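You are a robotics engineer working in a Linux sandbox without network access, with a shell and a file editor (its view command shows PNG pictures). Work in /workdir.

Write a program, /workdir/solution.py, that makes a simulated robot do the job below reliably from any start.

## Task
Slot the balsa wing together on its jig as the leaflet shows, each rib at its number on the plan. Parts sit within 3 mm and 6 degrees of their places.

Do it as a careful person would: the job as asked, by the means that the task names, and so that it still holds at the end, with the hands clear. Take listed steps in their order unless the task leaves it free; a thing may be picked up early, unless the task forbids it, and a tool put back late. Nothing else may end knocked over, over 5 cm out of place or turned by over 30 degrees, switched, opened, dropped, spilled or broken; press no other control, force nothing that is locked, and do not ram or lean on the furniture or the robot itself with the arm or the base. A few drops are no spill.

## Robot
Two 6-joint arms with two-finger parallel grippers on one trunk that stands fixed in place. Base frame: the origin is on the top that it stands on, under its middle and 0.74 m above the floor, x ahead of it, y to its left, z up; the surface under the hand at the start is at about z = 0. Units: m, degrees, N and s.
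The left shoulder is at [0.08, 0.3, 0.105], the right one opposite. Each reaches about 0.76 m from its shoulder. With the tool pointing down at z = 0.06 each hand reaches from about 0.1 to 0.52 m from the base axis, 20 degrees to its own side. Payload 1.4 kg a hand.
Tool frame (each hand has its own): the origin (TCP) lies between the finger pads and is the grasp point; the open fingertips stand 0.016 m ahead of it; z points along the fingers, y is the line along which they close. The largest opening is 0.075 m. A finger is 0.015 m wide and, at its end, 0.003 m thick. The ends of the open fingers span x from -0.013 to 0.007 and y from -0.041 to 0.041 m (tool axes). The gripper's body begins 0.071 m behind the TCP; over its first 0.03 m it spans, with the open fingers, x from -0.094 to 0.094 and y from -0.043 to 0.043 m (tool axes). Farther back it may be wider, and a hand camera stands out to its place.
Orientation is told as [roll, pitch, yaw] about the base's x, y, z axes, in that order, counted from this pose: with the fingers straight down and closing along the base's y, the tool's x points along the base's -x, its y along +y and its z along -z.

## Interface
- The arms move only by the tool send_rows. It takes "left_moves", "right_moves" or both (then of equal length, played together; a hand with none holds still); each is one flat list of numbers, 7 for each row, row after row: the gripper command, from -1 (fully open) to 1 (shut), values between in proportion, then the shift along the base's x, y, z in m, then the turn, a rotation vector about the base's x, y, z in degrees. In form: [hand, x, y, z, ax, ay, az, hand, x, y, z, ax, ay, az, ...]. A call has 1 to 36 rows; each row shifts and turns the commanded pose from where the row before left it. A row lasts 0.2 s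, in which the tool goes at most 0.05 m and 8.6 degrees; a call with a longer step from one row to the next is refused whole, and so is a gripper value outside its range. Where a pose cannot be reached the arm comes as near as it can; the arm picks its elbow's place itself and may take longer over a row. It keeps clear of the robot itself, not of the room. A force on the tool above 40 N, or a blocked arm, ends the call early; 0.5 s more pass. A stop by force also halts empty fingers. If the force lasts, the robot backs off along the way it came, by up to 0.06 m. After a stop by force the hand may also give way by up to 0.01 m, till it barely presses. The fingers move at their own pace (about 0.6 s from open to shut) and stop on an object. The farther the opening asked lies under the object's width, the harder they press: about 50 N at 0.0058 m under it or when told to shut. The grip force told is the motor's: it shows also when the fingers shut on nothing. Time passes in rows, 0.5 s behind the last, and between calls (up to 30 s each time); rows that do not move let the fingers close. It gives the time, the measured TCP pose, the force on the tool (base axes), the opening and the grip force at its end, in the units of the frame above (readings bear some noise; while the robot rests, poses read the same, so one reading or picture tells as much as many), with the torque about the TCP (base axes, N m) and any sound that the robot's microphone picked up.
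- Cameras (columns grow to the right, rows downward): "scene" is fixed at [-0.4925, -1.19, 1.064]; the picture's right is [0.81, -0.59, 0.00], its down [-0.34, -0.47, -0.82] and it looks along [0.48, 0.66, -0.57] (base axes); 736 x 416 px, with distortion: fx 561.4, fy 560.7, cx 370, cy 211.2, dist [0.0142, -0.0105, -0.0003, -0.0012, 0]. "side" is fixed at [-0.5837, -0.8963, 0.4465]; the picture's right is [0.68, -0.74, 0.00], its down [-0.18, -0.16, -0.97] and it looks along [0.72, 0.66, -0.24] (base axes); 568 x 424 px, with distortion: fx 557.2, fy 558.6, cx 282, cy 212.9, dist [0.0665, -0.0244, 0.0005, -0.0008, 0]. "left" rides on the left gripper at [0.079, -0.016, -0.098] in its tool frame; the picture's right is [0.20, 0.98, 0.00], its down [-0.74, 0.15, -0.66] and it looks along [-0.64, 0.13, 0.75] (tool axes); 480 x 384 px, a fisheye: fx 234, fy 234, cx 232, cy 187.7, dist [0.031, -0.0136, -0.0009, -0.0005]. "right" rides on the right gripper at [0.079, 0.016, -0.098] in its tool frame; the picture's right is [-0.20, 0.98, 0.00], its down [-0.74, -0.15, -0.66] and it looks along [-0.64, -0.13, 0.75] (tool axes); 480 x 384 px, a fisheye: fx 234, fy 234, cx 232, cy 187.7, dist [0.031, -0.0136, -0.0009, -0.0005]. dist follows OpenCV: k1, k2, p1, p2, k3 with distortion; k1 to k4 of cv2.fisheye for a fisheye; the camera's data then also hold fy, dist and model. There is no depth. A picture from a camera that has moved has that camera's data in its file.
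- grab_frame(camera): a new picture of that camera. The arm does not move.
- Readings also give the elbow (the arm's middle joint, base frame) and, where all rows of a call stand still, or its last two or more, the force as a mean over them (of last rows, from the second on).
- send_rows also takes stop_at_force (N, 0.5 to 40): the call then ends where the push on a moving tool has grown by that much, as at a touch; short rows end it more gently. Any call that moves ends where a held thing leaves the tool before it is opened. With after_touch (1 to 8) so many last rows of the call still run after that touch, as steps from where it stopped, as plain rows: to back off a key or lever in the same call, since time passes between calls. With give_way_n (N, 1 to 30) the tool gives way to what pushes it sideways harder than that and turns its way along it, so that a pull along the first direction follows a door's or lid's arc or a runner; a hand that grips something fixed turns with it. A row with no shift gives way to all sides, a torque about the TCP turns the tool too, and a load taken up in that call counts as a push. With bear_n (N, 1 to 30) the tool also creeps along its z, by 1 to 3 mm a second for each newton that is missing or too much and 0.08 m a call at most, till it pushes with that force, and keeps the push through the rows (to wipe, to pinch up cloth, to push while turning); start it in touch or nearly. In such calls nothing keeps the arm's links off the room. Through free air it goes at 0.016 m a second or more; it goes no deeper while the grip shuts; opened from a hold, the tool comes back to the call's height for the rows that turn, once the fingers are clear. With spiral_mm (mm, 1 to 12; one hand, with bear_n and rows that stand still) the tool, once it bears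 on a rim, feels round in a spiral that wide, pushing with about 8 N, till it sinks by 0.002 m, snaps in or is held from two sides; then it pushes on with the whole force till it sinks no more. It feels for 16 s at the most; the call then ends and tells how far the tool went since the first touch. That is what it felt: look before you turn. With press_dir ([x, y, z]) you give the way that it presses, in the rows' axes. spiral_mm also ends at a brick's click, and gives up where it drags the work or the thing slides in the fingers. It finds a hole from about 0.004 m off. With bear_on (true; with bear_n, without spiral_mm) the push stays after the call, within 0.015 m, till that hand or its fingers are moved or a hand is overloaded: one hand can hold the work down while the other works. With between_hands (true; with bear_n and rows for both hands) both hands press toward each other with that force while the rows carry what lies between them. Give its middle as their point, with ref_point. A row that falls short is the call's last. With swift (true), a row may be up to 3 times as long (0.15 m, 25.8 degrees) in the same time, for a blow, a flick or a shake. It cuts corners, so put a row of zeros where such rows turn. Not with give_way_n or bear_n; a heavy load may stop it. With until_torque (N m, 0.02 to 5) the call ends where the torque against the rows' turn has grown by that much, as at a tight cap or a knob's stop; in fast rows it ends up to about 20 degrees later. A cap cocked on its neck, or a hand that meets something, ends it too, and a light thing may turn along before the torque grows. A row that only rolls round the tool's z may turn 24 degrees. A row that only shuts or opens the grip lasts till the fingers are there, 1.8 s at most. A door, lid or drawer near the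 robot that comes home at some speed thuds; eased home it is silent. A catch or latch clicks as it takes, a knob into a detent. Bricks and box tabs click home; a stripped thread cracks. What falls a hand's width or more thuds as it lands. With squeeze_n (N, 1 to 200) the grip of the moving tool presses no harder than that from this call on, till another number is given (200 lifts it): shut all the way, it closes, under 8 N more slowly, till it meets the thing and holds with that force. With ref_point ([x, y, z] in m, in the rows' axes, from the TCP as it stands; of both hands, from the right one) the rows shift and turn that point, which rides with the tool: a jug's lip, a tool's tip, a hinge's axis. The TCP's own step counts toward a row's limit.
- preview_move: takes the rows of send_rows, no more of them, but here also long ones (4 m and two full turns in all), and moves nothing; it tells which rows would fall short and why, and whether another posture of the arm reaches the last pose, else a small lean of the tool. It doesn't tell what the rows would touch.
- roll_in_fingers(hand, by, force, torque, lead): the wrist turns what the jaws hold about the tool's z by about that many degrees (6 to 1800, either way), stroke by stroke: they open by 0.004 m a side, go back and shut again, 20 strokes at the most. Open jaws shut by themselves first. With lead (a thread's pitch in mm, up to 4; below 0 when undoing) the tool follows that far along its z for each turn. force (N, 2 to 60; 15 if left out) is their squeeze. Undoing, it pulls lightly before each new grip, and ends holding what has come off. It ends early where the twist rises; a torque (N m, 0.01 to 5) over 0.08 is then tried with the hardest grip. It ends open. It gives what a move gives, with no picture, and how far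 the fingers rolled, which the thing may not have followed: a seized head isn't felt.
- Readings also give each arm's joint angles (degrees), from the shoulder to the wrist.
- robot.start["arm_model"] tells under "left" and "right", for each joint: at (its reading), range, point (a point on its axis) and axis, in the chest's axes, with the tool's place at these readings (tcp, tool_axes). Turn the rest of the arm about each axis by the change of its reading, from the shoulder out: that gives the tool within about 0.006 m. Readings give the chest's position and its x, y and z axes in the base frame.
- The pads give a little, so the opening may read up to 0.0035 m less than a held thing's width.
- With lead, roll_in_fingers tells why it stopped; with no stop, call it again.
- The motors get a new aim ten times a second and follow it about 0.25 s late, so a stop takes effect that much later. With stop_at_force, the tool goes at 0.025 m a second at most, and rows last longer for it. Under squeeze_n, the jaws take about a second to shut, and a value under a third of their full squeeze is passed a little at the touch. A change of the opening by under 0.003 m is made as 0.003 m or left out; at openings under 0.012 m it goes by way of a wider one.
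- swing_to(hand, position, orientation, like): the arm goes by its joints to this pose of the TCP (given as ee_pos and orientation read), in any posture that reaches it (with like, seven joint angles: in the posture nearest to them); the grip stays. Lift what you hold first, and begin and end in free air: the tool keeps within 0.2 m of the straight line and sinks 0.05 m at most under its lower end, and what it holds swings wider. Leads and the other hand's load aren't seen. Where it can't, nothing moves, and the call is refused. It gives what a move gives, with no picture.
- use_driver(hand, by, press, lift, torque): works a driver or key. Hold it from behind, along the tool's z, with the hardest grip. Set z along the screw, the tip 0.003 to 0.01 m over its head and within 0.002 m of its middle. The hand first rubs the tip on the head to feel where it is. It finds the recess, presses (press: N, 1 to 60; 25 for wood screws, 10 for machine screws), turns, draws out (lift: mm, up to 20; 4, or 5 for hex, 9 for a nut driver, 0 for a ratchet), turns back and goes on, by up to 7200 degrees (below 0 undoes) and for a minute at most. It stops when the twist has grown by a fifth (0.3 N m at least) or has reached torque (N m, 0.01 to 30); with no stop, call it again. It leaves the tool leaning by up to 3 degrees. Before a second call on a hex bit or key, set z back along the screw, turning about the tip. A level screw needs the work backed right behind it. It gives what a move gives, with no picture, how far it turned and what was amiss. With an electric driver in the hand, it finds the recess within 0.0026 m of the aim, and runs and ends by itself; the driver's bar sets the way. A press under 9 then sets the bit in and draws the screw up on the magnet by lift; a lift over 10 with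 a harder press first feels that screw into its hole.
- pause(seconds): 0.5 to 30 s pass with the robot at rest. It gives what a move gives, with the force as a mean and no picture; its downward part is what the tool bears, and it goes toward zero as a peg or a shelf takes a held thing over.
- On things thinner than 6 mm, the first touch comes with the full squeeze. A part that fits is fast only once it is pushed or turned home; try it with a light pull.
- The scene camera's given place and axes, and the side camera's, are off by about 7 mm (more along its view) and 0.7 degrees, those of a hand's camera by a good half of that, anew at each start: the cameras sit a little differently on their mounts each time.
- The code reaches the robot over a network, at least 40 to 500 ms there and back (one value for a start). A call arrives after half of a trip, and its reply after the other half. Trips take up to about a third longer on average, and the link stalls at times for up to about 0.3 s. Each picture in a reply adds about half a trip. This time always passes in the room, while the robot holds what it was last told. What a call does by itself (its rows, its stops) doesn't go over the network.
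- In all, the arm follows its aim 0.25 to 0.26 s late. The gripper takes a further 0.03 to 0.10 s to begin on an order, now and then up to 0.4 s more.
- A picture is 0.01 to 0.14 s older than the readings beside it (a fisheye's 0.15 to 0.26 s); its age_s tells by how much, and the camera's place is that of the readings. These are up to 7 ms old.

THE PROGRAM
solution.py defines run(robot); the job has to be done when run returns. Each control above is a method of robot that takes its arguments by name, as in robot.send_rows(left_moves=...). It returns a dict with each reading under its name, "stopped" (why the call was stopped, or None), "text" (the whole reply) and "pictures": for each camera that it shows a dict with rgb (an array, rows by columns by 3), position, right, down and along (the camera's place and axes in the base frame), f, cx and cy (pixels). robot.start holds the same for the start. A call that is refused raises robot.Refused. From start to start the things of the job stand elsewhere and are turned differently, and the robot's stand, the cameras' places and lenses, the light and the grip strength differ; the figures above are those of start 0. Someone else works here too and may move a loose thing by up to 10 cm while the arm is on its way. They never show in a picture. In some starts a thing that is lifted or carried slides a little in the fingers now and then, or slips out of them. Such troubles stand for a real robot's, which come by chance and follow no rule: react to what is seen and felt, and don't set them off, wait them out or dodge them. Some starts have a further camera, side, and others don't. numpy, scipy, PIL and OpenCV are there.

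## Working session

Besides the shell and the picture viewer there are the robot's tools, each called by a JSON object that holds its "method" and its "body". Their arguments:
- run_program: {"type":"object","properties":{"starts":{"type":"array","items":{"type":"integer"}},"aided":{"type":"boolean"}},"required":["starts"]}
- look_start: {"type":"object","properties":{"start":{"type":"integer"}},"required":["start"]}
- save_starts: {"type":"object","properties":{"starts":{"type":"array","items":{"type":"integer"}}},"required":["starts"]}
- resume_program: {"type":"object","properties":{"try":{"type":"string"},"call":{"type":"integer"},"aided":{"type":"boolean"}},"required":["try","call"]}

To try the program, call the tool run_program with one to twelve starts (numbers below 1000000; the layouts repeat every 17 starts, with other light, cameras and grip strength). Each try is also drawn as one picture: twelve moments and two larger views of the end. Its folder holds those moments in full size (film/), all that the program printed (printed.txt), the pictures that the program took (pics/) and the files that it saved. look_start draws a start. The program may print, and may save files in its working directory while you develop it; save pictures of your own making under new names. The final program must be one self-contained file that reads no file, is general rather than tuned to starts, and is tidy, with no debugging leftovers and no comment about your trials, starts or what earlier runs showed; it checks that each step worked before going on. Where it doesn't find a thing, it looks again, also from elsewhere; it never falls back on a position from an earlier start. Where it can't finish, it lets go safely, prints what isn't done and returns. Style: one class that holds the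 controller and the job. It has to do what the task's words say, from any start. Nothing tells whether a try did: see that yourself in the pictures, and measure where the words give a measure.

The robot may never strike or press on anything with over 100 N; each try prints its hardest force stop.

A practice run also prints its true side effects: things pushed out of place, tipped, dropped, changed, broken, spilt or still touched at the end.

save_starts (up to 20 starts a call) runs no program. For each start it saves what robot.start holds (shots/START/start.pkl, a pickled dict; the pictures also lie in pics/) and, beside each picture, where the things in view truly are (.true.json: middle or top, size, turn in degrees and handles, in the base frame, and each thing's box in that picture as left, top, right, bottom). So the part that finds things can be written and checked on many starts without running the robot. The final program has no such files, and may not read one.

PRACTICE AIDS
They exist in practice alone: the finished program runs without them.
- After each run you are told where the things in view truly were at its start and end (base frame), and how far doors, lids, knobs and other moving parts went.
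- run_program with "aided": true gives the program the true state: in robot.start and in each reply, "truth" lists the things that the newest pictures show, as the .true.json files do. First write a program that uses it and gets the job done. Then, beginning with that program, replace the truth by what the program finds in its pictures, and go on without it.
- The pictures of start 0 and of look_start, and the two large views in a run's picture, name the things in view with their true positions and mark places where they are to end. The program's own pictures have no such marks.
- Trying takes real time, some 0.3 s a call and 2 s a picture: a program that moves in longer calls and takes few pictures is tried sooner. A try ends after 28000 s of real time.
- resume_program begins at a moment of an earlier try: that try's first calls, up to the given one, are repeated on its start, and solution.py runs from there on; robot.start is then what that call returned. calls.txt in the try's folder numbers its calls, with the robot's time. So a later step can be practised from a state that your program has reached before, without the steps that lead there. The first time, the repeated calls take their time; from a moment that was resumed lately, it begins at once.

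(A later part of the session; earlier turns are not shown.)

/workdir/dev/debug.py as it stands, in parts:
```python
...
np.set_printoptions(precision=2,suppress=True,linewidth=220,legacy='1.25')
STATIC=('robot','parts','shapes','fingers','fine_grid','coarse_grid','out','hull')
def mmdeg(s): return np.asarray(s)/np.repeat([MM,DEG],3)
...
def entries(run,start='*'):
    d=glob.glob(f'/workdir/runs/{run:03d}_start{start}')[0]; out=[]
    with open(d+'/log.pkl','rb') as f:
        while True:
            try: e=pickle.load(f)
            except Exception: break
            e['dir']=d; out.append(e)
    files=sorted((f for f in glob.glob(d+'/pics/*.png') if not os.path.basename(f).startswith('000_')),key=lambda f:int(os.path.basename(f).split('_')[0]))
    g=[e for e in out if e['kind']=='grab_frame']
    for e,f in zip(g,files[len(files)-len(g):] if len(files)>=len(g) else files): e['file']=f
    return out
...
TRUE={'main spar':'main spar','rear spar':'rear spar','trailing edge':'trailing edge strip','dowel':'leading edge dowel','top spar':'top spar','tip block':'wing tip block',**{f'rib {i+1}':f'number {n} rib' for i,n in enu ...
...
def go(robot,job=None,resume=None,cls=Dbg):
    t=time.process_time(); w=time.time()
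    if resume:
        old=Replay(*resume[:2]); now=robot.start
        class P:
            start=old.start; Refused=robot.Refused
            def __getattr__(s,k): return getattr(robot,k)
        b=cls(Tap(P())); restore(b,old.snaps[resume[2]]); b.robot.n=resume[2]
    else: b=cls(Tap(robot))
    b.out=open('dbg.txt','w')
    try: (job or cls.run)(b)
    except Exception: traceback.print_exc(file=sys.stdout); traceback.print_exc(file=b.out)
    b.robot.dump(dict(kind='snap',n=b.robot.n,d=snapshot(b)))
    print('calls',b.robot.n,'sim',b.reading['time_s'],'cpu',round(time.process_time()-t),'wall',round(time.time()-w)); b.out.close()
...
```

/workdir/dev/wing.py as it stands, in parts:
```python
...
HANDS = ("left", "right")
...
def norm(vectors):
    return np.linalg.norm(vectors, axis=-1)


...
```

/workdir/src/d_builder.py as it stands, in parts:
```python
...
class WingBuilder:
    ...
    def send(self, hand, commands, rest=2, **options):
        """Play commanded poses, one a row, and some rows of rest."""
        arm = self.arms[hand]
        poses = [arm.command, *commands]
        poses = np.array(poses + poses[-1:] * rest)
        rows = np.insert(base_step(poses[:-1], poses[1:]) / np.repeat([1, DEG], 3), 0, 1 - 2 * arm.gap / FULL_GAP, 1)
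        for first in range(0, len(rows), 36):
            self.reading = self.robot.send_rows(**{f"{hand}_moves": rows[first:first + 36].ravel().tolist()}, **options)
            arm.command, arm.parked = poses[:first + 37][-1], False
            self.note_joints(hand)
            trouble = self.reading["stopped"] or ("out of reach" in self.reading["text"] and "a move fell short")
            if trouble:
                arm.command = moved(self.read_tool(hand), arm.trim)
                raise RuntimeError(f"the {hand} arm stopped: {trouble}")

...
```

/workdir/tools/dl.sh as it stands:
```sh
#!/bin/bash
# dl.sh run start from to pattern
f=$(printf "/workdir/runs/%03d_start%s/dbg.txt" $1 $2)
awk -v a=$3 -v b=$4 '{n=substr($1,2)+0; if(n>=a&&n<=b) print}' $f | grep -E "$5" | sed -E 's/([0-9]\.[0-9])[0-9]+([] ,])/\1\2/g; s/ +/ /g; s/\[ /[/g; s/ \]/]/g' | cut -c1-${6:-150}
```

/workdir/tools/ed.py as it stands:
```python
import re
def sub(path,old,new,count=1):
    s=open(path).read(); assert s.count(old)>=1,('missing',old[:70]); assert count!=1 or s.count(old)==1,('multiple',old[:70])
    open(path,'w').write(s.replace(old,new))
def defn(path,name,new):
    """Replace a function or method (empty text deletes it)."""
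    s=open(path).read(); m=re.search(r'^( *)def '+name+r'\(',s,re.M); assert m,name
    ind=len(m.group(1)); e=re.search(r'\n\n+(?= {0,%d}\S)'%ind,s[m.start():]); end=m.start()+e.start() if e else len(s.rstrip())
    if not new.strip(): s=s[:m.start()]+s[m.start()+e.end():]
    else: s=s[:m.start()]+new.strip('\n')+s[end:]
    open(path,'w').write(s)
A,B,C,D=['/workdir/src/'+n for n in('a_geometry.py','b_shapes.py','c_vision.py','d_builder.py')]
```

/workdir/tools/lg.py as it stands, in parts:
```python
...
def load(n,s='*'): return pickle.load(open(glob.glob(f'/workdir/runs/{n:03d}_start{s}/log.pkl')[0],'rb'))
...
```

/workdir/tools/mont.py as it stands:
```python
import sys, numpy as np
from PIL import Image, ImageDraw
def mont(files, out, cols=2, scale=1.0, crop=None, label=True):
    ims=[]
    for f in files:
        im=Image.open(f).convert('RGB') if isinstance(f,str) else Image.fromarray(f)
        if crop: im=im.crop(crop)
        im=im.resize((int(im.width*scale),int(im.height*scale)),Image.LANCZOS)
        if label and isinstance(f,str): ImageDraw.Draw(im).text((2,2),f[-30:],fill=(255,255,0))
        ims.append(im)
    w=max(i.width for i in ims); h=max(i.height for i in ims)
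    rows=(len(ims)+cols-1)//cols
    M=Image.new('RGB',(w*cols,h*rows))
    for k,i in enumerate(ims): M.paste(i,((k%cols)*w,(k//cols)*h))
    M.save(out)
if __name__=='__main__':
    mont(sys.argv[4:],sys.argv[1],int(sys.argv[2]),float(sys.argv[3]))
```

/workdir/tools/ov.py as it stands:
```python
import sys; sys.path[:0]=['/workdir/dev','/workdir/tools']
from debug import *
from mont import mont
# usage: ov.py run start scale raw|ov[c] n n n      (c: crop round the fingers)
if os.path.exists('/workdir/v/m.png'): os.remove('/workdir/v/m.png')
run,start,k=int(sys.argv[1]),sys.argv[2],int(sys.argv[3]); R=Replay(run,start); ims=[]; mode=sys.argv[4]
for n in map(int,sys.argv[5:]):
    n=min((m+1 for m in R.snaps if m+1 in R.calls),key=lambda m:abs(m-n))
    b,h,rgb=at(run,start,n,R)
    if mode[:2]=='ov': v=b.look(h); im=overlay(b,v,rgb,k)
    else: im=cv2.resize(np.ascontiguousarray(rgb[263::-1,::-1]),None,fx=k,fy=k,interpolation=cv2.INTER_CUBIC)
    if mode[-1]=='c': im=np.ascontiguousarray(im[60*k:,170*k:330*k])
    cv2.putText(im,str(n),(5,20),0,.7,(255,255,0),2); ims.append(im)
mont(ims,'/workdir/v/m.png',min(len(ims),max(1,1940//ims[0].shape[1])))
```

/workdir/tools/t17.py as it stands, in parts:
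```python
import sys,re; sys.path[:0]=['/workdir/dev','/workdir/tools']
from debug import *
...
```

```bash
cd /workdir && sed -i 's/except Exception: traceback.print_exc(file=sys.stdout); traceback/except Exception as e: print("EXC",repr(e)); traceback/' dev/debug.py; echo 11; tools/dl.sh 12 11 0 700 "state|TROUBLE|lowered" 125 | head -50
```

```text
11
[47] state main spar [106.8 231.7 -0.0 -0.0 0.1 90.] 448.7 167.5 truth (array([110. , 236. , -0.0]), 0.0, 0, [0.0, 0.0])
[72] lowered -0.0 probe [-0. -0. -0.] part [-0.3 0.4 -0.0 0.3 -0.0 -0.0] in hand [-0.1 0.7 0.0 1.4 0.2 0.1]
[77] state main spar [-0.3 0.3 -0.1 -0. 0.6 0.] 0.5 0.4 truth (array([0. , 1. , -0.0]), -90.0, 0, [0.0, 0.0])
[77] state rear spar [60.7 263.7 0.0 -0.4 0.5 90.0] 429.0 270.7 truth (array([64. , 268. , 0.4]), 0.0, 0, [0.0, 0.0])
[100] lowered 0.3 probe [0. -0. 0.] part [-0.4 -0.0 0.3 -0.3 1.8 -0.1] in hand [-0.5 -0.1 0.1 -0.7 1.8 0.0]
[105] state rear spar [-0.2 -0.2 -0.2 -0.0 3.0 -0.0] 0.8 0.9 truth (array([0. , 0. , 0.4]), -90.0, 0, [0.0, 0.0])
[105] state trailing edge [-24.2 381.8 0.2 -0.3 0.3 96.4] 506.7 368.4 truth (array([15.5 , 379.5 , 0.4]), 6.0, 0, [0.0, 0.0])
[130] lowered 0.5 probe [0. -0. -0.] part [-0.1 0.0 -0.3 -0.4 0.1 -0.0] in hand [0.0 -0.1 0.1 -0.2 0.2 0.1]
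[135] state trailing edge [-0.1 0.4 0.1 -0.0 -0.0 -0.0] 0.5 0.4 truth (array([0.5 , 0.5 , 0.4]), -90.0, 0, [0.0, 0.0])
[135] state rib 1 [116.8 -444.8 -6.2 0.0 -0.0 -90.0] 621.5 108.2 truth (array([83.5, -478.5, -6.]), 180.0, 0, [0.0, 0.0])
[170] TROUBLE the rib 1 isn't where it was
[176] TROUBLE the rib 1 isn't where it was
[187] state rib 1 [21.1 -124.1 0.7 0.5 0.0 -89.0] 288.4 384.6 truth (array([-11.5, -157.5, 0.]), -179.0, 0, [0.0, 0.0])
[203] TROUBLE the rib 1 isn't where it was
[230] lowered 1.6 probe [-0. 0. 0.] part [0.0 -0.4 6. -0.4 -1.2 -0.3] in hand [3. 0.1 -3.3 0.1 -7.7 0.1]
[240] lowered 1.6 probe [-0. 0.2 0.1] part [0.1 -0.5 6.4 -0.2 -1.0 -0.3] in hand [3.3 0.0 -3.7 -0.0 -8.3 0.1]
[250] TROUBLE the rib 1 isn't where it was
[261] state rib 1 [-35.2 -49.2 0.2 -0.4 0.3 -89.6] 216.9 282.9 truth (array([-68.5, -82.5, 0.]), -180.0, 0, [0.0, 0.0])
[288] lowered 3.1 probe [0. 0. 0.] part [-0.4 -0.6 7.8 -0.0 -1.6 -0.3] in hand [0.2 -0.1 -0.5 -0.3 -0.1 0.2]
[298] TROUBLE the rib 1 isn't where it was
[318] lowered 3.3 probe [0. 0. -0.] part [-0.7 -0.4 6.9 0.0 -1.1 -0.3] in hand [0.7 0.1 -0.6 0.8 -2.9 -0.0]
[327] lowered 1.7 probe [-0.0 -0.0 0.1] part [-0.1 -0.6 6.4 -0.5 -0.7 -0.1] in hand [1.1 0.0 -0.7 0.5 -3.2 -0.1]
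[336] TROUBLE the rib 1 isn't where it was
[347] state rib 1 [68.3 -48.4 0.2 -0.3 0.2 -89.5] 224.0 259.2 truth (array([35.5, -81.5, 0.]), -179.0, 0, [0.0, 0.0])
[373] lowered 2.6 probe [0. 0. -0.] part [-0.6 -0.4 5.1 -0.0 -1.0 -0.3] in hand [-0. 0.0 -0.1 0.4 0.0 0.0]
[380] lowered 2.3 probe [0.0 -0.2 -0.1] part [-0.4 -0.4 5.4 0.0 -1.2 -0.5] in hand [0.2 0.0 -0.4 0.3 -0.5 0.1]
[387] TROUBLE the rib 1 isn't where it was
[409] lowered 3.1 probe [0. 0. 0.] part [-0.5 -0.3 6.2 -0.0 -1.7 -0.4] in hand [1.2 0.1 -1.3 0.6 -5.0 0.0]
[416] lowered 2.0 probe [-0.2 0.0 0.0] part [-0.1 -0.3 5.4 0.0 -1.1 -0.4] in hand [1.8 0.1 -1.6 0.4 -5.4 0.0]
[423] lowered 2.4 probe [0.6 -0.7 -0.2] part [-0.1 -0.5 5.8 0.2 -1.1 -0.4] in hand [2.2 0.0 -2. 0.4 -5.8 0.1]
[430] lowered 2.0 probe [0.0 -0.1 0.1] part [0.0 -0.5 5.5 -0.0 -0.8 -0.0] in hand [2.4 0.0 -2.3 0.3 -6.2 0.1]
[438] lowered 1.8 probe [0.1 0.4 0.3] part [0.1 -0.5 5.9 -0.2 -1.4 0.0] in hand [2.6 0.0 -2.7 0.2 -6.8 0.1]
[445] TROUBLE the rib 1 isn't where it was
[456] state rib 1 [66.8 -46.5 0.5 0.0 0.5 -89.0] 220.9 264.1 truth (array([34.5, -79.5, 0.]), -179.0, 0, [0.0, 0.0])
[483] lowered 2.5 probe [-0. 0. 0.] part [-0.4 -0.2 5.1 -0.4 -0.7 -0.0] in hand [0.1 0.0 -0.5 0.3 -0.0 0.0]
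[491] lowered 1.1 probe [-0.1 0. 0.1] part [-0.4 -0.1 1.7 -0.1 0.2 0.2] in hand [0.3 -0.0 -0.9 0.2 -0.4 0.0]
[496] state rib 1 [-0.0 -0.0 0.3 0.8 -0.9 -0.1] 2.0 1.5 truth (array([-0.5, 0.5, 0.]), -90.0, 2, [0.0, 0.0])
[496] state rib 2 [17.8 -404.6 -6.0 -0.5 0.6 -89.8] 562.7 166.7 truth (array([-13.2, -435.5 , -6.]), -180.0, 0, [0.0, 0.0])
[523] lowered 10.5 probe [-0. -0. -0.] part [-2.0 -1.1 15.8 0.3 -2.3 0.1] in hand [-0.6 0.0 0.9 -0.2 -0.5 -0.1]
[534] lowered 9.2 probe [0.0 0.0 -0.1] part [0.4 -0.1 12.8 0.2 -2.2 -0.3] in hand [-0.3 0.0 0.6 -0.4 -1.3 -0.2]
[542] lowered 8.5 probe [0.2 -0.3 0.] part [1.4 0.0 13.8 0.4 -2.5 -0.0] in hand [0.1 -0. 0.2 -0.4 -2.3 -0.2]
[553] lowered 8.1 probe [-0.1 -0.1 -0.5] part [1.4 0.5 13.6 0.5 -2.6 -0.4] in hand [0.4 -0.0 0.0 -0.4 -3.3 -0.2]
[561] lowered 8.6 probe [0.1 0.3 0.6] part [1.0 0.5 13.3 0.3 -2.7 0.8] in hand [0.8 -0.0 -0.2 -0.5 -4.2 -0.2]
[571] lowered 7.2 probe [0.1 1.0 0.5] part [-1.3 1.3 10. 0.0 -1.7 0.6] in hand [1.0 0.0 -0.3 -0.4 -5.1 -0.2]
[578] lowered 7.9 probe [0.4 -0.6 -0.0] part [1.6 0.5 12.8 0.4 -2.1 0.0] in hand [1.4 0.0 -0.3 -0.4 -5.7 -0.3]
[587] lowered 7.9 probe [-0.4 0.2 0.7] part [1.0 -0.3 8.3 -0.0 -2.2 0.5] in hand [1.8 -0.0 -0.6 -0.5 -6.4 -0.3]
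[595] lowered 7.2 probe [-0.3 0.0 -0.4] part [0.8 0.4 8.2 0.4 -2.3 -0.5] in hand [1.9 -0.0 -0.7 -0.4 -7.0 -0.3]
[600] TROUBLE the rib 2 isn't where it was
```

```bash
cd /workdir && echo 2; tools/dl.sh 12 2 50 110 "state|TROUBLE|shows|look|steer" 125 | head -14; echo 16;  tools/dl.sh 12 16 150 330 "state|TROUBLE|shows rib|plan" 125 | head -24; echo 7;  tools/dl.sh 12 7 200 260 "state|TROUBLE|shows rib|plan|cand" 125 | head -24
```

```text
2
[50] look r ri:69/76 ji:72/204 masp:65/224
[50] state main spar [-27.6 22.8 0.1 -0.0 0.0 -65.5] 229.3 22.9 truth (array([-31. , 25. , -0.0]), -156.0, 0, [0.0, 0.0])
[55] look l le:63/78 ji:80/197 rira:54/193 masp:66/153 ri2:54/17 ri4:45/14 ri5:50/18 ri7:42/17 ri9:52/18
[55] shows main spar 0.6 152 0 2009
[55] steer [-2.3 1.6 -0.3 0.1 0.0 0.1] aim [0.5 0.4 0. 0.3 0.0 -0.1] trim [1.1 -0.6 0.6 -0.0 -0.0 -0.0]
[58] look l le:44/79 ji:76/171 rira:56/86 masp:44/155 ri2:53/22 ri7:42/4! ri9:47/17
[58] shows main spar 0.4 157 254 3151
[58] shows main spar 0.4 155 253 3148
[58] shows main spar 0.4 156 253 3148
[58] TROUBLE the main spar isn't where it was
[64] look l le:72/78 ji:68/402 rira:49/227 ri1:32/30! ri2:50/35 ri4:52/12 ri5:52/30 ri7:51/28 ri9:49/29
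[66] look l le:72/79 ji:81/166
[68] look l le:70/82 stra:51/138 ji:57/332s3 resp:62/104 do:54/55
[70] look l le:68/77 stra:39/371 ji:74/239 resp:60/172 tred:40/197 do:46/118 tosp:65/166
16
[160] TROUBLE the rear spar isn't where it was
[172] TROUBLE the rear spar isn't where it was
[183] state rear spar [-79.7 -36.8 -0.0 -0.0 1.4 -0.2] 88.6 53.2 truth (array([-80. , -36. , 0.4]), -90.0, 0, [0.0, 0.0])
[183] plan rear spar left grip 4 0.0 direct 0.0 None
[201] TROUBLE the rear spar isn't where it was
[210] TROUBLE the rear spar isn't where it was
[221] state rear spar [-79.0 -34.8 -0.1 -0.0 1.3 -0.5] 87.8 54.2 truth (array([-79. , -34. , 0.4]), -90.0, 0, [0.0, 0.0])
[221] plan rear spar left grip 4 0.0 direct 0.0 None
[250] state rear spar [-0.3 0.1 -0.2 -0.2 1.4 -0.2] 1.2 0.7 truth (array([0. , 1. , 0.4]), -90.0, 0, [0.0, 0.0])
[250] state trailing edge [-23.8 381.8 0.1 -0.3 0.3 96.2] 506.2 375.9 truth (array([15.5 , 379.5 , 0.4]), 6.0, 0, [0.0, 0.0])
[250] plan trailing edge left grip 4 0.1 direct 0.1 None
[286] state trailing edge [-0.1 0.2 0.2 -0.0 0.0 0.0] 0.5 0.5 truth (array([-0.5 , 0.5 , 0.4]), -90.0, 0, [0.0, 0.0])
[286] state rib 1 [116.9 -445.2 -5.9 -0.6 0.6 -90.0] 621.9 670.9 truth (array([83.5, -478.5, -6.]), 180.0, 0, [0.0, 0.0])
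[286] plan rib 1 right grip 13 0.0 direct inf (array([242.4, 17.6, 12.]), -85)
[291] shows rib 1 0.4 100 0 1124
[294] shows rib 1 0.4 143 60 1979
[299] shows rib 1 0.6 88 0 1190
[302] shows rib 1 0.3 88 0 1210
[302] shows rib 1 0.3 88 0 1210
[302] shows rib 1 0.3 88 0 1210
[302] TROUBLE the rib 1 isn't where it was
[308] shows rib 1 0.6 89 0 1191
[311] shows rib 1 0.3 89 0 1212
[311] shows rib 1 0.3 89 0 1212
7
[200] shows rib 1 0.3 84 0 1028
[200] shows rib 1 0.3 84 0 1028
[200] shows rib 1 0.3 84 0 1028
[200] TROUBLE the rib 1 isn't where it was
[211] shows rib 1 0.3 145 95 2177
[211] shows rib 1 0.3 145 89 2181
[211] shows rib 1 0.3 145 88 2185
[211] TROUBLE the rib 1 isn't where it was
[233] cand rib 1 -76.0 [242. -66. 12.] 94 0.1 195 265 1889
[233] cand rib 1 36.8 [238. 3. 13.] -89 0.4 216 4 1936
[233] cand rib 1 -81.3 [241. -58. 13.] 94 0.1 204 272 1915
[233] cand rib 1 38.2 [238. 3. 13.] -89 0.4 214 4 1927
[233] cand rib 1 -41.7 [240. -55. 11.] 90 0.2 195 115 1637
[235] cand rib 1 20.4 [238. 3. 13.] -89 0.3 261 1 3184
[253] cand rib 1 -104.7 [241. -59. 13.] 95 0.1 212 364 1963
[253] cand rib 1 32.8 [238. 3. 13.] -89 0.4 219 1 1978
[253] cand rib 1 -50.9 [238. -52. 12.] 91 0.1 205 132 1954
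[253] cand rib 1 33.5 [238. 3. 12.] -89 0.4 219 1 1975
[253] cand rib 1 -28.5 [239. -64. 13.] 90 0.2 212 46 1654
[255] cand rib 1 34.7 [238. 3. 12.] -89 0.4 240 1 3017
```

```bash
cd /workdir && cat > tools/ev.py <<'E'
# moves of things that no hand holds, and stops
import sys,re; sys.path[:0]=['/workdir/dev','/workdir/tools']
from debug import *
run=int(sys.argv[1]); INV={v:k for k,v in TRUE.items()}
for d in sorted(glob.glob(f'/workdir/runs/{run:03d}_start*')):
    st=d.split('start')[1]; last={}; held=set(); out=[]
    for e in entries(run,st):
        if e['kind']=='snap':
            for k,t in e['d']['things'].items():
                if t.parent in HANDS and k in TRUE: last.pop(TRUE[k],None); held={TRUE[k]}
            continue
        r=e['r']
        if r.get('stopped'): out.append(f"[{e['n']}] STOP {r['stopped'][:90]}")
        if e['kind']=='send_rows' and all(r[h+'_finger_force']<5 for h in HANDS) and held:
            last.pop(held.pop(),None)
        if e['kind']!='grab_frame': continue
        for t in r.get('truth') or []:
            n=t['name']
            if n in last and n not in held and (norm(np.subtract(t['centre'],last[n][1]['centre']))>.0035 or abs(t['tilt']-last[n][1]['tilt'])>8 and 'dowel' not in n):
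                out.append(f"[{last[n][0]}-{e['n']}] {INV.get(n,n)} {last[n][1]['centre']} -> {t['centre']} yaw {t['yaw']} tilt {t['tilt']}")
            last[n]=e['n'],t
    print(st,*out[:8],sep='\n   ')
E
python tools/ev.py 12; python tools/ev.py 11
```

```text
0
11
13
16
2
3
5
7
0
   [709-713] tip block [0.452, -0.018, 0.008] -> [0.486, -0.078, 0.008] yaw 7.0 tilt 0
   [791-794] tip block [0.466, -0.097, 0.008] -> [0.471, -0.093, 0.015] yaw -55.0 tilt 90
12
   [54-59] tip block [0.459, -0.022, 0.008] -> [0.424, -0.061, 0.008] yaw 1.0 tilt 0
   [83-88] tip block [0.424, -0.061, 0.008] -> [0.423, -0.095, 0.008] yaw 0.0 tilt 0
   [90-92] rear spar [0.271, 0.019, 0.113] -> [0.327, 0.107, 0.086] yaw 6.0 tilt 19
   [92-94] rear spar [0.327, 0.107, 0.086] -> [0.313, 0.245, 0.106] yaw 6.0 tilt 19
   [94-96] rear spar [0.313, 0.245, 0.106] -> [0.331, 0.352, 0.105] yaw 84.0 tilt 18
   [96-99] rear spar [0.331, 0.352, 0.105] -> [0.281, 0.387, 0.112] yaw 109.0 tilt 19
   [30-99] wing leaflet [0.614, -0.007, 0.133] -> [0.588, -0.207, 0.133] yaw -70.0 tilt 0
   [105-108] rear spar [0.28, 0.387, 0.112] -> [0.278, 0.064, 0.109] yaw 102.0 tilt 19
7
```

```bash
cd /workdir && cat > tools/mo.sh <<'E'
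#!/bin/bash
# mo.sh scale mode run:start:n ...   side by side
k=$1; m=$2; shift 2; i=0; rm -f /tmp/mo_*.png
for a in "$@"; do IFS=: read r s n <<<"$a"; python /workdir/tools/ov.py $r $s $k $m $n >/dev/null; cp /workdir/v/m.png /tmp/mo_$i.png; i=$((i+1)); done
python - <<'P'
import sys,glob,cv2; sys.path.insert(0,'/workdir/tools')
from mont import mont
ims=[cv2.imread(f)[...,::-1] for f in sorted(glob.glob('/tmp/mo_*.png'))]; h=min(i.shape[0] for i in ims)
mont([i[:h] for i in ims],'/workdir/v/m.png',min(len(ims),max(1,1940//ims[0].shape[1])))
P
E
chmod +x tools/mo.sh; tools/mo.sh 2 ovc 12:2:58 12:16:160 12:16:302 12:7:200 12:11:170 12:11:250
```

```text
Traceback (most recent call last):
  File "/workdir/tools/ov.py", line 8, in <module>
    n=min((m+1 for m in R.snaps if m+1 in R.calls),key=lambda m:abs(m-n))
ValueError: min() iterable argument is empty
cp: cannot stat '/workdir/v/m.png': No such file or directory
Traceback (most recent call last):
  File "/workdir/tools/ov.py", line 8, in <module>
    n=min((m+1 for m in R.snaps if m+1 in R.calls),key=lambda m:abs(m-n))
ValueError: min() iterable argument is empty
cp: cannot stat '/workdir/v/m.png': No such file or directory
Traceback (most recent call last):
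  File "/workdir/tools/ov.py", line 8, in <module>
    n=min((m+1 for m in R.snaps if m+1 in R.calls),key=lambda m:abs(m-n))
ValueError: min() iterable argument is empty
cp: cannot stat '/workdir/v/m.png': No such file or directory
Traceback (most recent call last):
  File "/workdir/tools/ov.py", line 8, in <module>
    n=min((m+1 for m in R.snaps if m+1 in R.calls),key=lambda m:abs(m-n))
ValueError: min() iterable argument is empty
cp: cannot stat '/workdir/v/m.png': No such file or directory
Traceback (most recent call last):
  File "/workdir/tools/ov.py", line 8, in <module>
    n=min((m+1 for m in R.snaps if m+1 in R.calls),key=lambda m:abs(m-n))
ValueError: min() iterable argument is empty
cp: cannot stat '/workdir/v/m.png': No such file or directory
Traceback (most recent call last):
  File "/workdir/tools/ov.py", line 8, in <module>
    n=min((m+1 for m in R.snaps if m+1 in R.calls),key=lambda m:abs(m-n))
ValueError: min() iterable argument is empty
cp: cannot stat '/workdir/v/m.png': No such file or directory
Traceback (most recent call last):
  File "<stdin>", line 3, in <module>
ValueError: min() iterable argument is empty
```

View /workdir/v/m.png

```text
The path /workdir/v/m.png does not exist. Please provide a valid path.
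```

```bash
cd /workdir && ls -la runs/012_start11/log.pkl && python - <<'E'
import pickle,sys
sys.path[:0]=['/workdir/dev']
f=open('/workdir/runs/012_start11/log.pkl','rb'); i=0
try:
    while True: pickle.load(f); i+=1
except Exception as e: print(i,repr(e))
E
```

```text
-rw-r--r-- 1 agent agent 72836190 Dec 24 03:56 runs/012_start11/log.pkl
5 AttributeError("Can't get attribute 'Refused' on <module '__main__' from '<stdin>'>")
```

```bash
cd /workdir && python - <<'E'
import sys; sys.path.insert(0,'/workdir/tools')
from ed import *
P='/workdir/dev/debug.py'
sub(P,"'out','hull')","'out','hull','troubles')\nimport __main__\nif not hasattr(__main__,'Refused'): __main__.Refused=ValueError")
E
python tools/ev.py 12; tools/mo.sh 2 ovc 12:2:58 12:16:160 12:16:302 12:7:200 12:11:170 12:11:250; df -h /workdir | tail -1
```

```text
0
   [312] STOP stopped in row 12 (left hand): the force on the tool passed its limit at 41 N (the reading
11
   [170-176] rear spar [0.317, -0.013, 0.018] -> [0.313, -0.011, 0.027] yaw -89.0 tilt 90
   [200-203] rear spar [0.313, -0.011, 0.027] -> [0.314, -0.014, 0.022] yaw -90.0 tilt 76
   [215-230] rear spar [0.314, -0.014, 0.022] -> [0.302, -0.014, 0.02] yaw -95.0 tilt 53
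   [240-250] rear spar [0.301, -0.014, 0.02] -> [0.302, -0.012, 0.04] yaw -95.0 tilt 49
   [250-261] main spar [0.271, -0.013, 0.019] -> [0.271, -0.014, 0.023] yaw -90.0 tilt 7
   [250-261] rear spar [0.302, -0.012, 0.04] -> [0.299, -0.014, 0.018] yaw -96.0 tilt 90
   [273-276] main spar [0.271, -0.014, 0.023] -> [0.271, -0.013, 0.019] yaw -90.0 tilt 0
   [276-288] rear spar [0.299, -0.014, 0.018] -> [0.284, -0.012, 0.027] yaw -102.0 tilt 80
13
16
2
3
5
7
/dev/vda        252G  3.3G   78G   5% /
```

View /workdir/v/m.png

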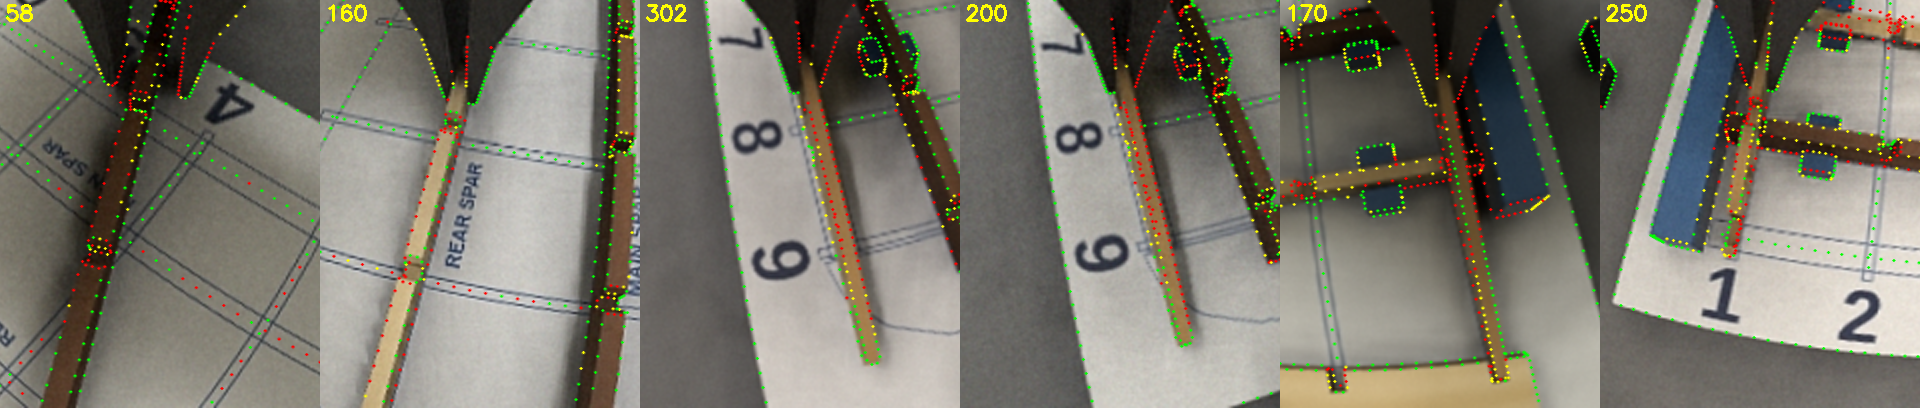

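```bash
cd /workdir && echo 5; tools/dl.sh 12 5 140 470 "state rib|TROUBLE|lowered" 125 | tail -22; echo 3;  tools/dl.sh 12 3 520 640 "state (tip|dow)|TROUBLE|lowered|plan|shows dow" 125 | tail -22
```

```text
5
[151] lowered 0.4 probe [-0. 0. 0.] part [-0.1 0.1 -0.0 -0.4 0.3 -0.0] in hand [-0.1 -0.2 0.1 0.0 0.4 0.0]
[195] lowered 0.5 probe [0. 0. 0.] part [-0.3 0.3 0.2 0.0 -0. 0.0] in hand [0.0 0.4 -1.3 -0.6 -0.1 0.0]
[200] state rib 1 [116.9 -444.7 -6.1 0.1 -0.1 -90.0] 621.3 340.5 truth (array([83.5, -478.5, -6.]), 180.0, 0, [0.0, 0.0])
[216] TROUBLE the rib 1 isn't where it was
[234] TROUBLE the rib 1 isn't where it was
[245] state rib 1 [-32.2 -89.5 0.6 0.5 -0.1 -89.2] 255.6 344.6 truth (array([-65.5, -122.5, 0.]), -179.0, 0, [0.0, 0.0])
[256] TROUBLE the rib 1 isn't where it was
[279] state rib 1 [-32. -89.3 0.2 0.2 -0.2 -89.4] 255.6 32.1 truth (array([-65.5, -122.5, 0.]), -179.0, 0, [0.0, 0.0])
[305] lowered -0.4 probe [0. -0. -0.] part [0.4 -0.6 0.1 -0.1 0.1 -0.0] in hand [0.0 -0.1 -0.0 -0.2 0.6 -0.]
[310] state rib 1 [0.5 -0.2 0.8 -0.6 0.1 0.2] 1.2 1.7 truth (array([0.5, 0.5, 0.]), -90.0, 0, [0.0, 0.0])
[310] state rib 2 [17.8 -404.7 -5.8 -0.2 0.3 -89.9] 562.9 96.2 truth (array([-13.2, -435.5 , -6.]), -180.0, 0, [0.0, 0.0])
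[351] lowered 0.9 probe [0. 0. -0.] part [0.1 0.2 2.8 0.7 -0.1 -0.0] in hand [-0.4 -0.1 1.2 -0.5 0.2 -0.3]
[357] lowered 2.4 probe [-0.0 -0.0 -0.1] part [-0.6 0.4 8.6 0.3 -1.0 -0.0] in hand [-0.6 -0.0 1.3 -0.4 0.4 -0.3]
[370] lowered 3.9 probe [0.2 -0.2 0.1] part [-0.3 2.1 13.7 0.8 -1.8 0.3] in hand [-0.8 -0.0 1.3 -0.4 0.0 -0.2]
[380] lowered 6.7 probe [0. 0.0 0.2] part [-0.3 1.4 12.2 0.3 -1.7 0.4] in hand [-0.7 0.0 1.4 -0.3 -0.2 -0.2]
[386] lowered 10.7 probe [-0.4 -0.1 0.4] part [-0.1 1.9 15.7 0.6 -1.8 0.5] in hand [-0.8 0.0 1.4 -0.3 -0.3 -0.2]
[399] lowered 11.8 probe [-0.3 0.0 -0.2] part [1.5 1.9 20.2 0.7 -2.2 -0.2] in hand [-0.6 0.0 1.5 -0.2 -0.5 -0.2]
[415] lowered 9.3 probe [-2.0 0.6 -0.1] part [-1.2 -0.0 14.9 0.1 -2.0 -0.2] in hand [-0.6 0.0 1.5 -0.3 -0.8 -0.2]
[434] lowered 6.3 probe [-0.3 -0.1 0.1] part [0.3 2.1 15.7 0.9 -1.6 0.1] in hand [-0.6 0.0 1.5 -0.3 -0.8 -0.2]
[445] lowered 9.7 probe [0. -0.3 0.5] part [-0.9 -0.8 9.3 0.0 -1.8 0.5] in hand [-0.5 0.0 1.5 -0.3 -1.0 -0.2]
[450] TROUBLE the rib 2 isn't where it was
3
[546] lowered 4.3 probe [-0.1 0.2 0.0] part [0.2 -2.7 8.0 -0.3 0.0 0.0] in hand [-0.6 -0.0 3.2 4.5 -0.7 -0.0]
[555] shows dowel 0.6 37 0 2634
[555] lowered 3.9 probe [0.0 -0.0 0.1] part [0.1 -2.6 8.5 -0.4 -0.0 0.1] in hand [-0.6 -0.1 3.6 5.4 -0.7 -0.0]
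[563] shows dowel 0.6 36 0 2658
[563] lowered 4.1 probe [-0.0 0.3 -0.0] part [-0.4 -2.6 7.9 -0.8 0.1 -0.1] in hand [-0.6 -0.1 3.8 6.1 -0.7 -0.0]
[571] shows dowel 0.6 37 0 2694
[571] lowered 3.9 probe [0.3 0.8 0.0] part [0.3 -2.5 8.8 -0.4 0. 0.0] in hand [-0.6 -0.1 4.2 7.2 -0.7 -0.0]
[579] shows dowel 0.6 34 0 2718
[579] lowered 4.5 probe [0.7 -0.2 0.0] part [0.2 -2.5 7.9 -0.3 0.4 0.1] in hand [-0.6 -0.2 4.5 8.0 -0.7 -0.0]
[589] shows dowel 0.6 35 0 2752
[589] lowered 4.0 probe [0.0 0.6 -0.2] part [0.1 -2.4 7.9 -0.7 0.3 -0.2] in hand [-0.6 -0.2 4.9 8.8 -0.7 -0.0]
[597] shows dowel 0.6 34 0 2790
[597] lowered 4.1 probe [0.1 -0.4 0.1] part [0.3 -2.5 9.1 -0.3 0.5 0.0] in hand [-0.7 -0.3 5.3 9.6 -0.5 -0.0]
[606] shows dowel 0.7 35 0 2811
[606] lowered 4.7 probe [1.0 0.3 0.1] part [0.3 -2.4 5.2 -0.2 1.0 0.2] in hand [-0.6 -0.3 5.4 10.6 -0.5 -0.0]
[611] shows dowel 0.6 153 0 3456
[611] state dowel [-2.0 -3.4 6.6 -1.5 1.1 -0.5] 12.1 8.4 truth (array([0.2, 0.5 , 0.7]), -90.0, 12, [0.0, 0.0])
[611] plan dowel left grip 4 0.0 direct 0.0 None
[615] shows dowel 0.3 70 120 2236
[615] shows dowel 0.3 69 119 2241
[615] shows dowel 0.3 70 119 2243
[615] TROUBLE the dowel isn't where it was
```

```bash
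cd /workdir && echo 0; tools/dl.sh 12 0 270 320 "state|TROUBLE|lowered|plan|gap" 125; tools/dl.sh 12 0 600 1000 "state (tip|dow)|TROUBLE|lowered|plan|gap" 118 | head -40
```

```text
0
[271] lowered 2.8 probe [-0.2 0.2 -0.4] part [-1.6 -0.0 4.7 -0.5 -0.6 -0.2] in hand [1.0 0.0 0.4 0.1 -8.2 -0.3]
[279] lowered 2.6 probe [-0.2 -0.3 -0.3] part [-1.3 -0.3 4.2 -0.2 -2.5 -0.0] in hand [1.2 0.0 0.6 0.1 -10.1 -0.3]
[287] lowered 2.9 probe [0.0 0.1 -0.3] part [-0.9 -0.0 5.4 -0.2 -1.7 -0.1] in hand [1.9 0.0 1.2 0.1 -11.3 -0.3]
[297] lowered 3.1 probe [0.5 0.2 0.3] part [-1.0 -0.4 5.1 -0.1 -1.0 0.2] in hand [1.9 0.0 1.4 0.2 -12. -0.4]
[302] state rib 1 [1.3 -2.3 3.0 -0.4 0.6 0.3] 4.6 1.1 truth (array([0.5, 0.5, 0.]), -90.0, 1, [0.0, 0.0])
[302] plan rib 1 left grip 4 9.3 direct 9.3 None
[312] TROUBLE the left arm stopped: stopped in row 12 (left hand): the force on the tool passed its limit at 41 N (the readin
[316] state rib 1 [-0.1 -0.6 1.3 -0.9 0.3 0.2] 1.7 1.0 truth (array([0.5, 0.5, 0.]), -90.0, 1, [0.0, 0.0])
[316] state rib 2 [17.8 -404.6 -5.8 -0.3 0.2 -89.9] 562.8 142.6 truth (array([-13.2, -435.5 , -6.]), -180.0, 0, [0.0, 0.0])
[316] plan rib 2 right grip 3 0.5 direct 0.5 None
[607] lowered 0.1 probe [0. -0. 0.] part [-0.2 0.1 0.3 -0.2 0.2 0.0] in hand [-0.3 0.1 0.1 0.2 0.6 0.0]
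[612] plan rib 9 right grip 4 0.0 direct 0.0 None
[621] gap 2.5999999999999996
[639] lowered -0.4 probe [-0. 0. -0.] part [0.3 -0.0 0.2 -0.1 0.2 0.0] in hand [-0.5 -0.1 0.3 -0.2 1.1 -0.1]
[644] state tip block [184.6 145.4 -12.0 0.0 -0.0 99.0] 336.1 234.7 truth (array([156.7, 171.1 , -12.]), 9.0, 0, [0.0,
[644] plan tip block right grip 9 1.0 direct 1.0 None
[652] gap 30.4
[669] lowered 0.5 probe [-0. -0. -0.] part [0.5 0.7 1.5 0.5 1.9 -0.2] in hand [-0.3 0.6 0.9 -0.1 2.0 -0.3]
[674] state tip block [-0.1 -0.9 0.0 -0.7 -0.0 0.7] 1.5 1.5 truth (array([-0.2, 0.1 , 0.]), -89.0, 0, [0.0, 0.0])
[674] state dowel [146.1 296.0 -3.2 0.1 -0.1 89.9] 501.8 428.8 truth (array([143.2, 293.5 , -3.3]), 0.0, 0, [0.0, 0.0]
[674] plan dowel left grip 4 0.0 direct 0.0 None
[683] gap 6.7
[701] lowered 0.5 probe [-0. -0. -0.] part [-0.1 -0.0 1.3 0.7 -0.3 -0.1] in hand [-0.0 -0.0 1.7 1.7 -0.6 0.2]
[706] state dowel [-2.2 -3.6 3.7 0.7 -1.7 0.2] 7.6 2.0 truth (array([0.2, 1.5 , -0.3]), -90.0, 0, [0.0, 0.0])
[706] plan dowel right grip 13 0.0 direct 0.0 None
[718] gap 0.0
[718] TROUBLE the fingers haven't got the dowel
[762] state dowel [0.3 2.9 1.3 -0.1 -2.2 -0.1] 3.5 3.5 truth (array([0.2, 1.5 , -0.3]), -90.0, 0, [0.0, 0.0])
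[762] plan dowel left grip 4 0.0 direct 0.0 None
[771] gap 6.7
[792] lowered 9.4 probe [-0. -0. 0.] part [0.3 -1.0 14.5 0.2 -0.0 0.0] in hand [-0.5 -0.0 1.5 1.2 -0.3 0.1]
[802] lowered 2.8 probe [0.2 -0.0 0.0] part [0.2 -0.3 7.0 0.9 -0.0 -0.0] in hand [-0.5 -0.0 1.9 1.5 -0.4 0.2]
[810] lowered 3.8 probe [0.1 -0.0 -0.1] part [0.3 -0.6 8.3 1. 0.0 0.0] in hand [-0.5 -0.0 2.4 2.0 -0.4 0.2]
[818] lowered 3.7 probe [0.1 0.2 0.1] part [0.3 -0.7 9.5 1.0 -0.0 0.0] in hand [-0.5 -0.0 2.8 2.6 -0.4 0.2]
[828] lowered 3.6 probe [0.4 0.6 -0.2] part [0.2 -0.3 7.1 0.3 0.3 -0.1] in hand [-0.5 -0.0 3.1 2.7 -0.4 0.2]
[836] lowered 4.3 probe [0.4 0.7 0.4] part [-0.1 0.4 8.9 0.7 0.1 0.3] in hand [-0.5 -0.0 3.2 3.0 -0.4 0.2]
[848] lowered 3.7 probe [0.2 0.7 0.2] part [0.2 0.3 8.7 0.9 -0.0 0.2] in hand [-0.5 -0.0 3.4 3.9 -0.4 0.2]
[859] lowered 4.1 probe [-0.1 -0.3 -0.3] part [0.3 -0.4 9.0 1.1 0.1 -0.1] in hand [-0.5 -0.0 3.6 4.3 -0.4 0.2]
[869] lowered 3.6 probe [-0.0 -0.0 -0.0] part [0.2 -0.4 5.4 0.4 -0.1 -0.0] in hand [-0.5 -0.1 3.7 4.6 -0.4 0.2]
[874] state dowel [-3.8 -0.3 7.0 1.4 -0.2 0.7] 12.7 1.9 truth (array([0.2, -1.5 , -0.3]), -90.0, 0, [0.0, 0.0])
[874] plan dowel left grip 4 0.0 direct 0.0 None
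[885] gap 0.0
[885] TROUBLE the fingers haven't got the dowel
[928] state dowel [0.4 2.6 1.2 0.7 -0.1 -179.9] 528.3 4.4 truth (array([0.2, -1.5 , -0.3]), -90.0, 0, [0.0, 0.0])
[928] plan dowel left grip 13 0.0 direct inf (array([459.7, 96.1, 0.]), 178)
[937] gap 6.7
[950] lowered 0.2 probe [-0. 0. -0.] part [-1.7 0.6 0.0 1.3 0.3 -0.1] in hand [0.0 0.0 -2.1 2.6 -0.4 -0.1]
[955] state dowel [209.2 126.7 -17.3 1.3 2.0 179.1] 729.7 1292.1 truth (array([208.2, 118.5 , -15.3]), -90.0, 0, [0.0,
[955] plan dowel left grip 4 2.7 direct 2.7 None
[966] gap 6.7
```

```bash
cd /workdir && tools/dl.sh 12 5 325 400 "steer|down|lowered|held" 110 | head -64
```

```text
[326] steer [-0.4 -2.6 -3.8 0.0 0.6 -0.1] aim [0.1 0.0 -0.3 0.0 -0. 0.0] trim [0.5 7.8 4.1 0.0 0.0 0.2]
[329] steer [1.1 0.0 -1.0 0.3 0.0 -0.0] aim [0.1 -0. -0.2 0.0 -0.0 0.0] trim [0.7 7.3 4.8 -0.1 0.0 0.2]
[330] down 18.3 [-0.5 0.7 19.0 0.2 -1.5 -0.0] lean [-0.0 -0.3 0.0] 1.2
[331] down 15.7 [-1.6 -0.1 16.5 0.0 -1.4 0.0] lean [0.4 -0.2 -0.0] 0.9
[332] down 13.3 [-0.0 1.0 15.4 0.4 -1.6 -0.0] lean [0.2 -0.8 0.0] -1.4
[333] down 12.2 [0.2 1.8 15.0 0.8 -1.8 0.0] lean [-0.2 -1.7 0.0] 0.7
[334] down 10.3 [-0.2 0.3 12.9 0.6 -1.6 -0.0] lean [-0.4 -1.9 0.0] 0.0
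[335] down 9.6 [-2.0 -0.8 11.1 0.6 -1.6 0.0] lean [0.2 -1.5 -0.] 1.2
[336] down 7.8 [-0.8 -0.8 10.1 0.5 -1.6 0.0] lean [0.3 -1.1 -0.0] -1.2
[337] down 6.8 [-0.2 0.0 10.0 0.6 -1.6 0.0] lean [0.1 -1.1 -0.0] -1.6
[338] down 5.2 [-0.8 -0.5 8.5 0.3 -1.5 0.0] lean [0.2 -0.8 -0.0] -1.3
[339] down 5.2 [-0.4 1.5 9.3 0.7 -1.6 0.0] lean [0.1 -1.6 -0.1] -0.1
[340] down 4.5 [-0.2 -0.6 6.4 0.4 -1.4 -0.0] lean [-0.0 -1.3 -0.0] -0.2
[341] down 3.1 [0.0 0.3 6.1 0.6 -1.4 -0.1] lean [-0.4 -1.5 -0.0] -1.3
[342] down 1.3 [0.0 -0.0 5.5 0.6 -0.9 -0.1] lean [-0.7 -1.5 0.0] 0.6
[343] down 2.2 [-0.8 -0.3 2.5 0.4 -0.8 0.0] lean [-0.5 -1.3 0.0] -1.2
[344] down -0.7 [-1.1 -0.1 1.5 0.2 -0.3 0.0] lean [0.0 -1.2 0.0] 0.1
[345] down -1.7 [-0.7 0.6 2.5 0.3 -0.4 0.0] lean [0.2 -1.5 0.0] -1.3
[346] down -2.2 [-0.4 0.5 1.9 0.4 -0.2 0.0] lean [0.4 -1.8 -0.0] 0.8
[347] down -1.4 [-0.3 -0.2 1.0 0.2 -0.1 -0.0] lean [0.5 -1.7 -0.0] 0.2
[348] down -2.2 [-0.0 -0.5 0.8 0.4 -0.2 -0.0] lean [0.6 -1.4 -0.] 0.1
[349] down -2.5 [0.0 -0.6 0.8 0.5 -0.2 -0.1] lean [0.5 -1.1 0.0] 4.4
[350] down -0.1 [-0.4 0.8 3.0 0.6 -0.2 0.0] lean [0.6 -1.5 0.0] -0.2
[351] lowered 0.9 probe [0. 0. -0.] part [0.1 0.2 2.8 0.7 -0.1 -0.0] in hand [-0.4 -0.1 1.2 -0.5 0.2 -0.3]
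[352] down -0.8 [-0.5 0.2 4.1 0.3 -0.1 -0.0] lean [0.6 -1.7 -0.] -1.1
[353] down 0.9 [-1.1 0.0 2.3 0.1 -0.2 0.0] lean [1.1 -1.7 -0.0] -1.4
[354] down -0.9 [-0.3 0.0 2.6 0.0 -0.1 -0.0] lean [1.1 -1.8 -0.1] -1.9
[355] down -2.2 [-0.5 -0.0 2.4 0.1 -0.1 -0.0] lean [1.3 -1.8 -0.1] -1.8
[356] down 6.9 [-1.3 0.5 9.5 0.3 -1.3 -0.0] lean [1.6 -2.1 -0.1] -1.7
[357] lowered 2.4 probe [-0.0 -0.0 -0.1] part [-0.6 0.4 8.6 0.3 -1.0 -0.0] in hand [-0.6 -0.0 1.3 -0.4 0.4 -0.
[358] down 6.2 [-0.7 -0.0 8.6 0.2 -1.2 -0.0] lean [1.7 -2.2 -0.0] -0.5
[359] down 5.4 [-0.3 -0.3 8.0 0.2 -1.3 -0.0] lean [1.7 -2.1 0.0] 1.2
[360] down 4.7 [-0.9 -0.8 4.8 0.1 -1.3 0.0] lean [2. -1.8 0.0] -0.2
[361] down 1.5 [1.0 -0.3 5.6 0.3 -0.8 0.0] lean [1.2 -1.8 0.0] 1.3
[362] down 0.9 [-0.9 0.4 4.8 0.2 -0.7 0.3] lean [1.6 -2.1 -0.0] -2.3
[363] down 1.5 [0.1 0.0 6.9 0.3 -0.7 0.2] lean [1.3 -2.3 -0.0] -2.0
[364] down 2.1 [-1.0 0.4 5.2 0.3 -0.8 0.2] lean [1.6 -2.5 -0.1] -2.0
[365] down 2.0 [0.0 -0.5 5.2 0.2 -0.7 0.1] lean [1.4 -2.3 -0.1] 0.4
[366] down 0.4 [-0.2 -0.9 3.9 0.1 -0.2 0.0] lean [1.4 -2.0 -0.1] 1.4
[367] down 0.6 [-0.7 -0.7 3.4 0.2 -0.2 0.0] lean [1.7 -1.8 -0.0] 1.7
[368] down -1.4 [0.3 0.1 3.9 0.3 -0.3 0.0] lean [1.4 -2.0 -0.0] -1.8
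[369] down 8.4 [-0.8 2.3 14.1 0.8 -1.5 0.4] lean [1.6 -2.5 -0.1] -1.8
[370] lowered 3.9 probe [0.2 -0.2 0.1] part [-0.3 2.1 13.7 0.8 -1.8 0.3] in hand [-0.8 -0.0 1.3 -0.4 0.0 -0.2]
[371] down 7.7 [-1.4 0.5 11.5 0.4 -1.5 0.1] lean [2.1 -2.5 -0.0] -0.7
[372] down 7.0 [-0.8 -1.6 8.9 0.0 -1.3 0.1] lean [2.2 -1.6 -0.0] -1.0
[373] down 6.3 [-0.2 0.0 10.4 0.1 -1.5 0.2] lean [2.0 -1.6 0.0] -1.3
[374] down 7.1 [-0.8 -1.4 7.5 0.0 -1.6 0.1] lean [2.1 -0.8 0.0] 1.3
[375] down 4.3 [-0.7 -0.3 8.0 0.0 -1.5 0.2] lean [2.2 -0.6 0.0] 1.5
[376] down 3.3 [-0.2 -0.4 6.9 0.0 -1.4 0.3] lean [2.0 -0.4 0.0] 1.1
[377] down 3.6 [-0.1 0.1 7.2 0.0 -1.4 0.3] lean [1.7 -0.4 -0.0] -2.3
[378] down 2.4 [-0.6 0.7 6.6 -0.0 -1.1 0.4] lean [1.7 -0.7 -0.0] -0.6
[379] down 11.2 [-1.4 1.4 12.5 0.3 -1.4 0.4] lean [2.1 -1.4 -0.1] 0.7
[380] lowered 6.7 probe [0. 0.0 0.2] part [-0.3 1.4 12.2 0.3 -1.7 0.4] in hand [-0.7 0.0 1.4 -0.3 -0.2 -0.2]
[381] down 10.5 [-1.5 -0.7 11.5 0.0 -1.4 0.3] lean [2.4 -1.1 -0.1] 0.7
[382] down 8.3 [-0.7 -0.3 9.7 0.2 -1.6 0.2] lean [2.3 -1.0 -0.0] 0.8
[383] down 6.4 [-0.4 1.5 10.8 0.3 -1.6 0.3] lean [2.0 -1.9 -0.0] -0.5
[384] down 6.0 [-0.5 1.7 10.7 0.5 -1.7 0.4] lean [1.7 -2.5 -0.0] 0.1
[385] down 15.2 [0.7 1.0 16.7 0.7 -1.7 0.3] lean [0.8 -2.5 0.0] -1.1
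[386] lowered 10.7 probe [-0.4 -0.1 0.4] part [-0.1 1.9 15.7 0.6 -1.8 0.5] in hand [-0.8 0.0 1.4 -0.3 -0.3 -0.
[387] down 14.5 [-1.7 -0.3 16.2 0.1 -1.4 0.1] lean [1.2 -2.3 -0.1] -1.8
[388] down 13.8 [-1.1 1.6 17.2 0.6 -1.9 -0.2] lean [1.2 -2.5 -0.1] -1.4
[389] down 13.1 [-0.0 1.2 16.8 0.5 -1.8 -0.5] lean [0.8 -2.5 -0.0] 1.3
[390] down 13.5 [-2.1 -2.1 14.0 0.0 -1.5 -0.4] lean [1.3 -1.4 0.0] -0.8
[391] down 10.8 [-1.3 0.8 14.0 0.4 -1.7 -0.3] lean [1.5 -1.8 0.0] -0.8
```

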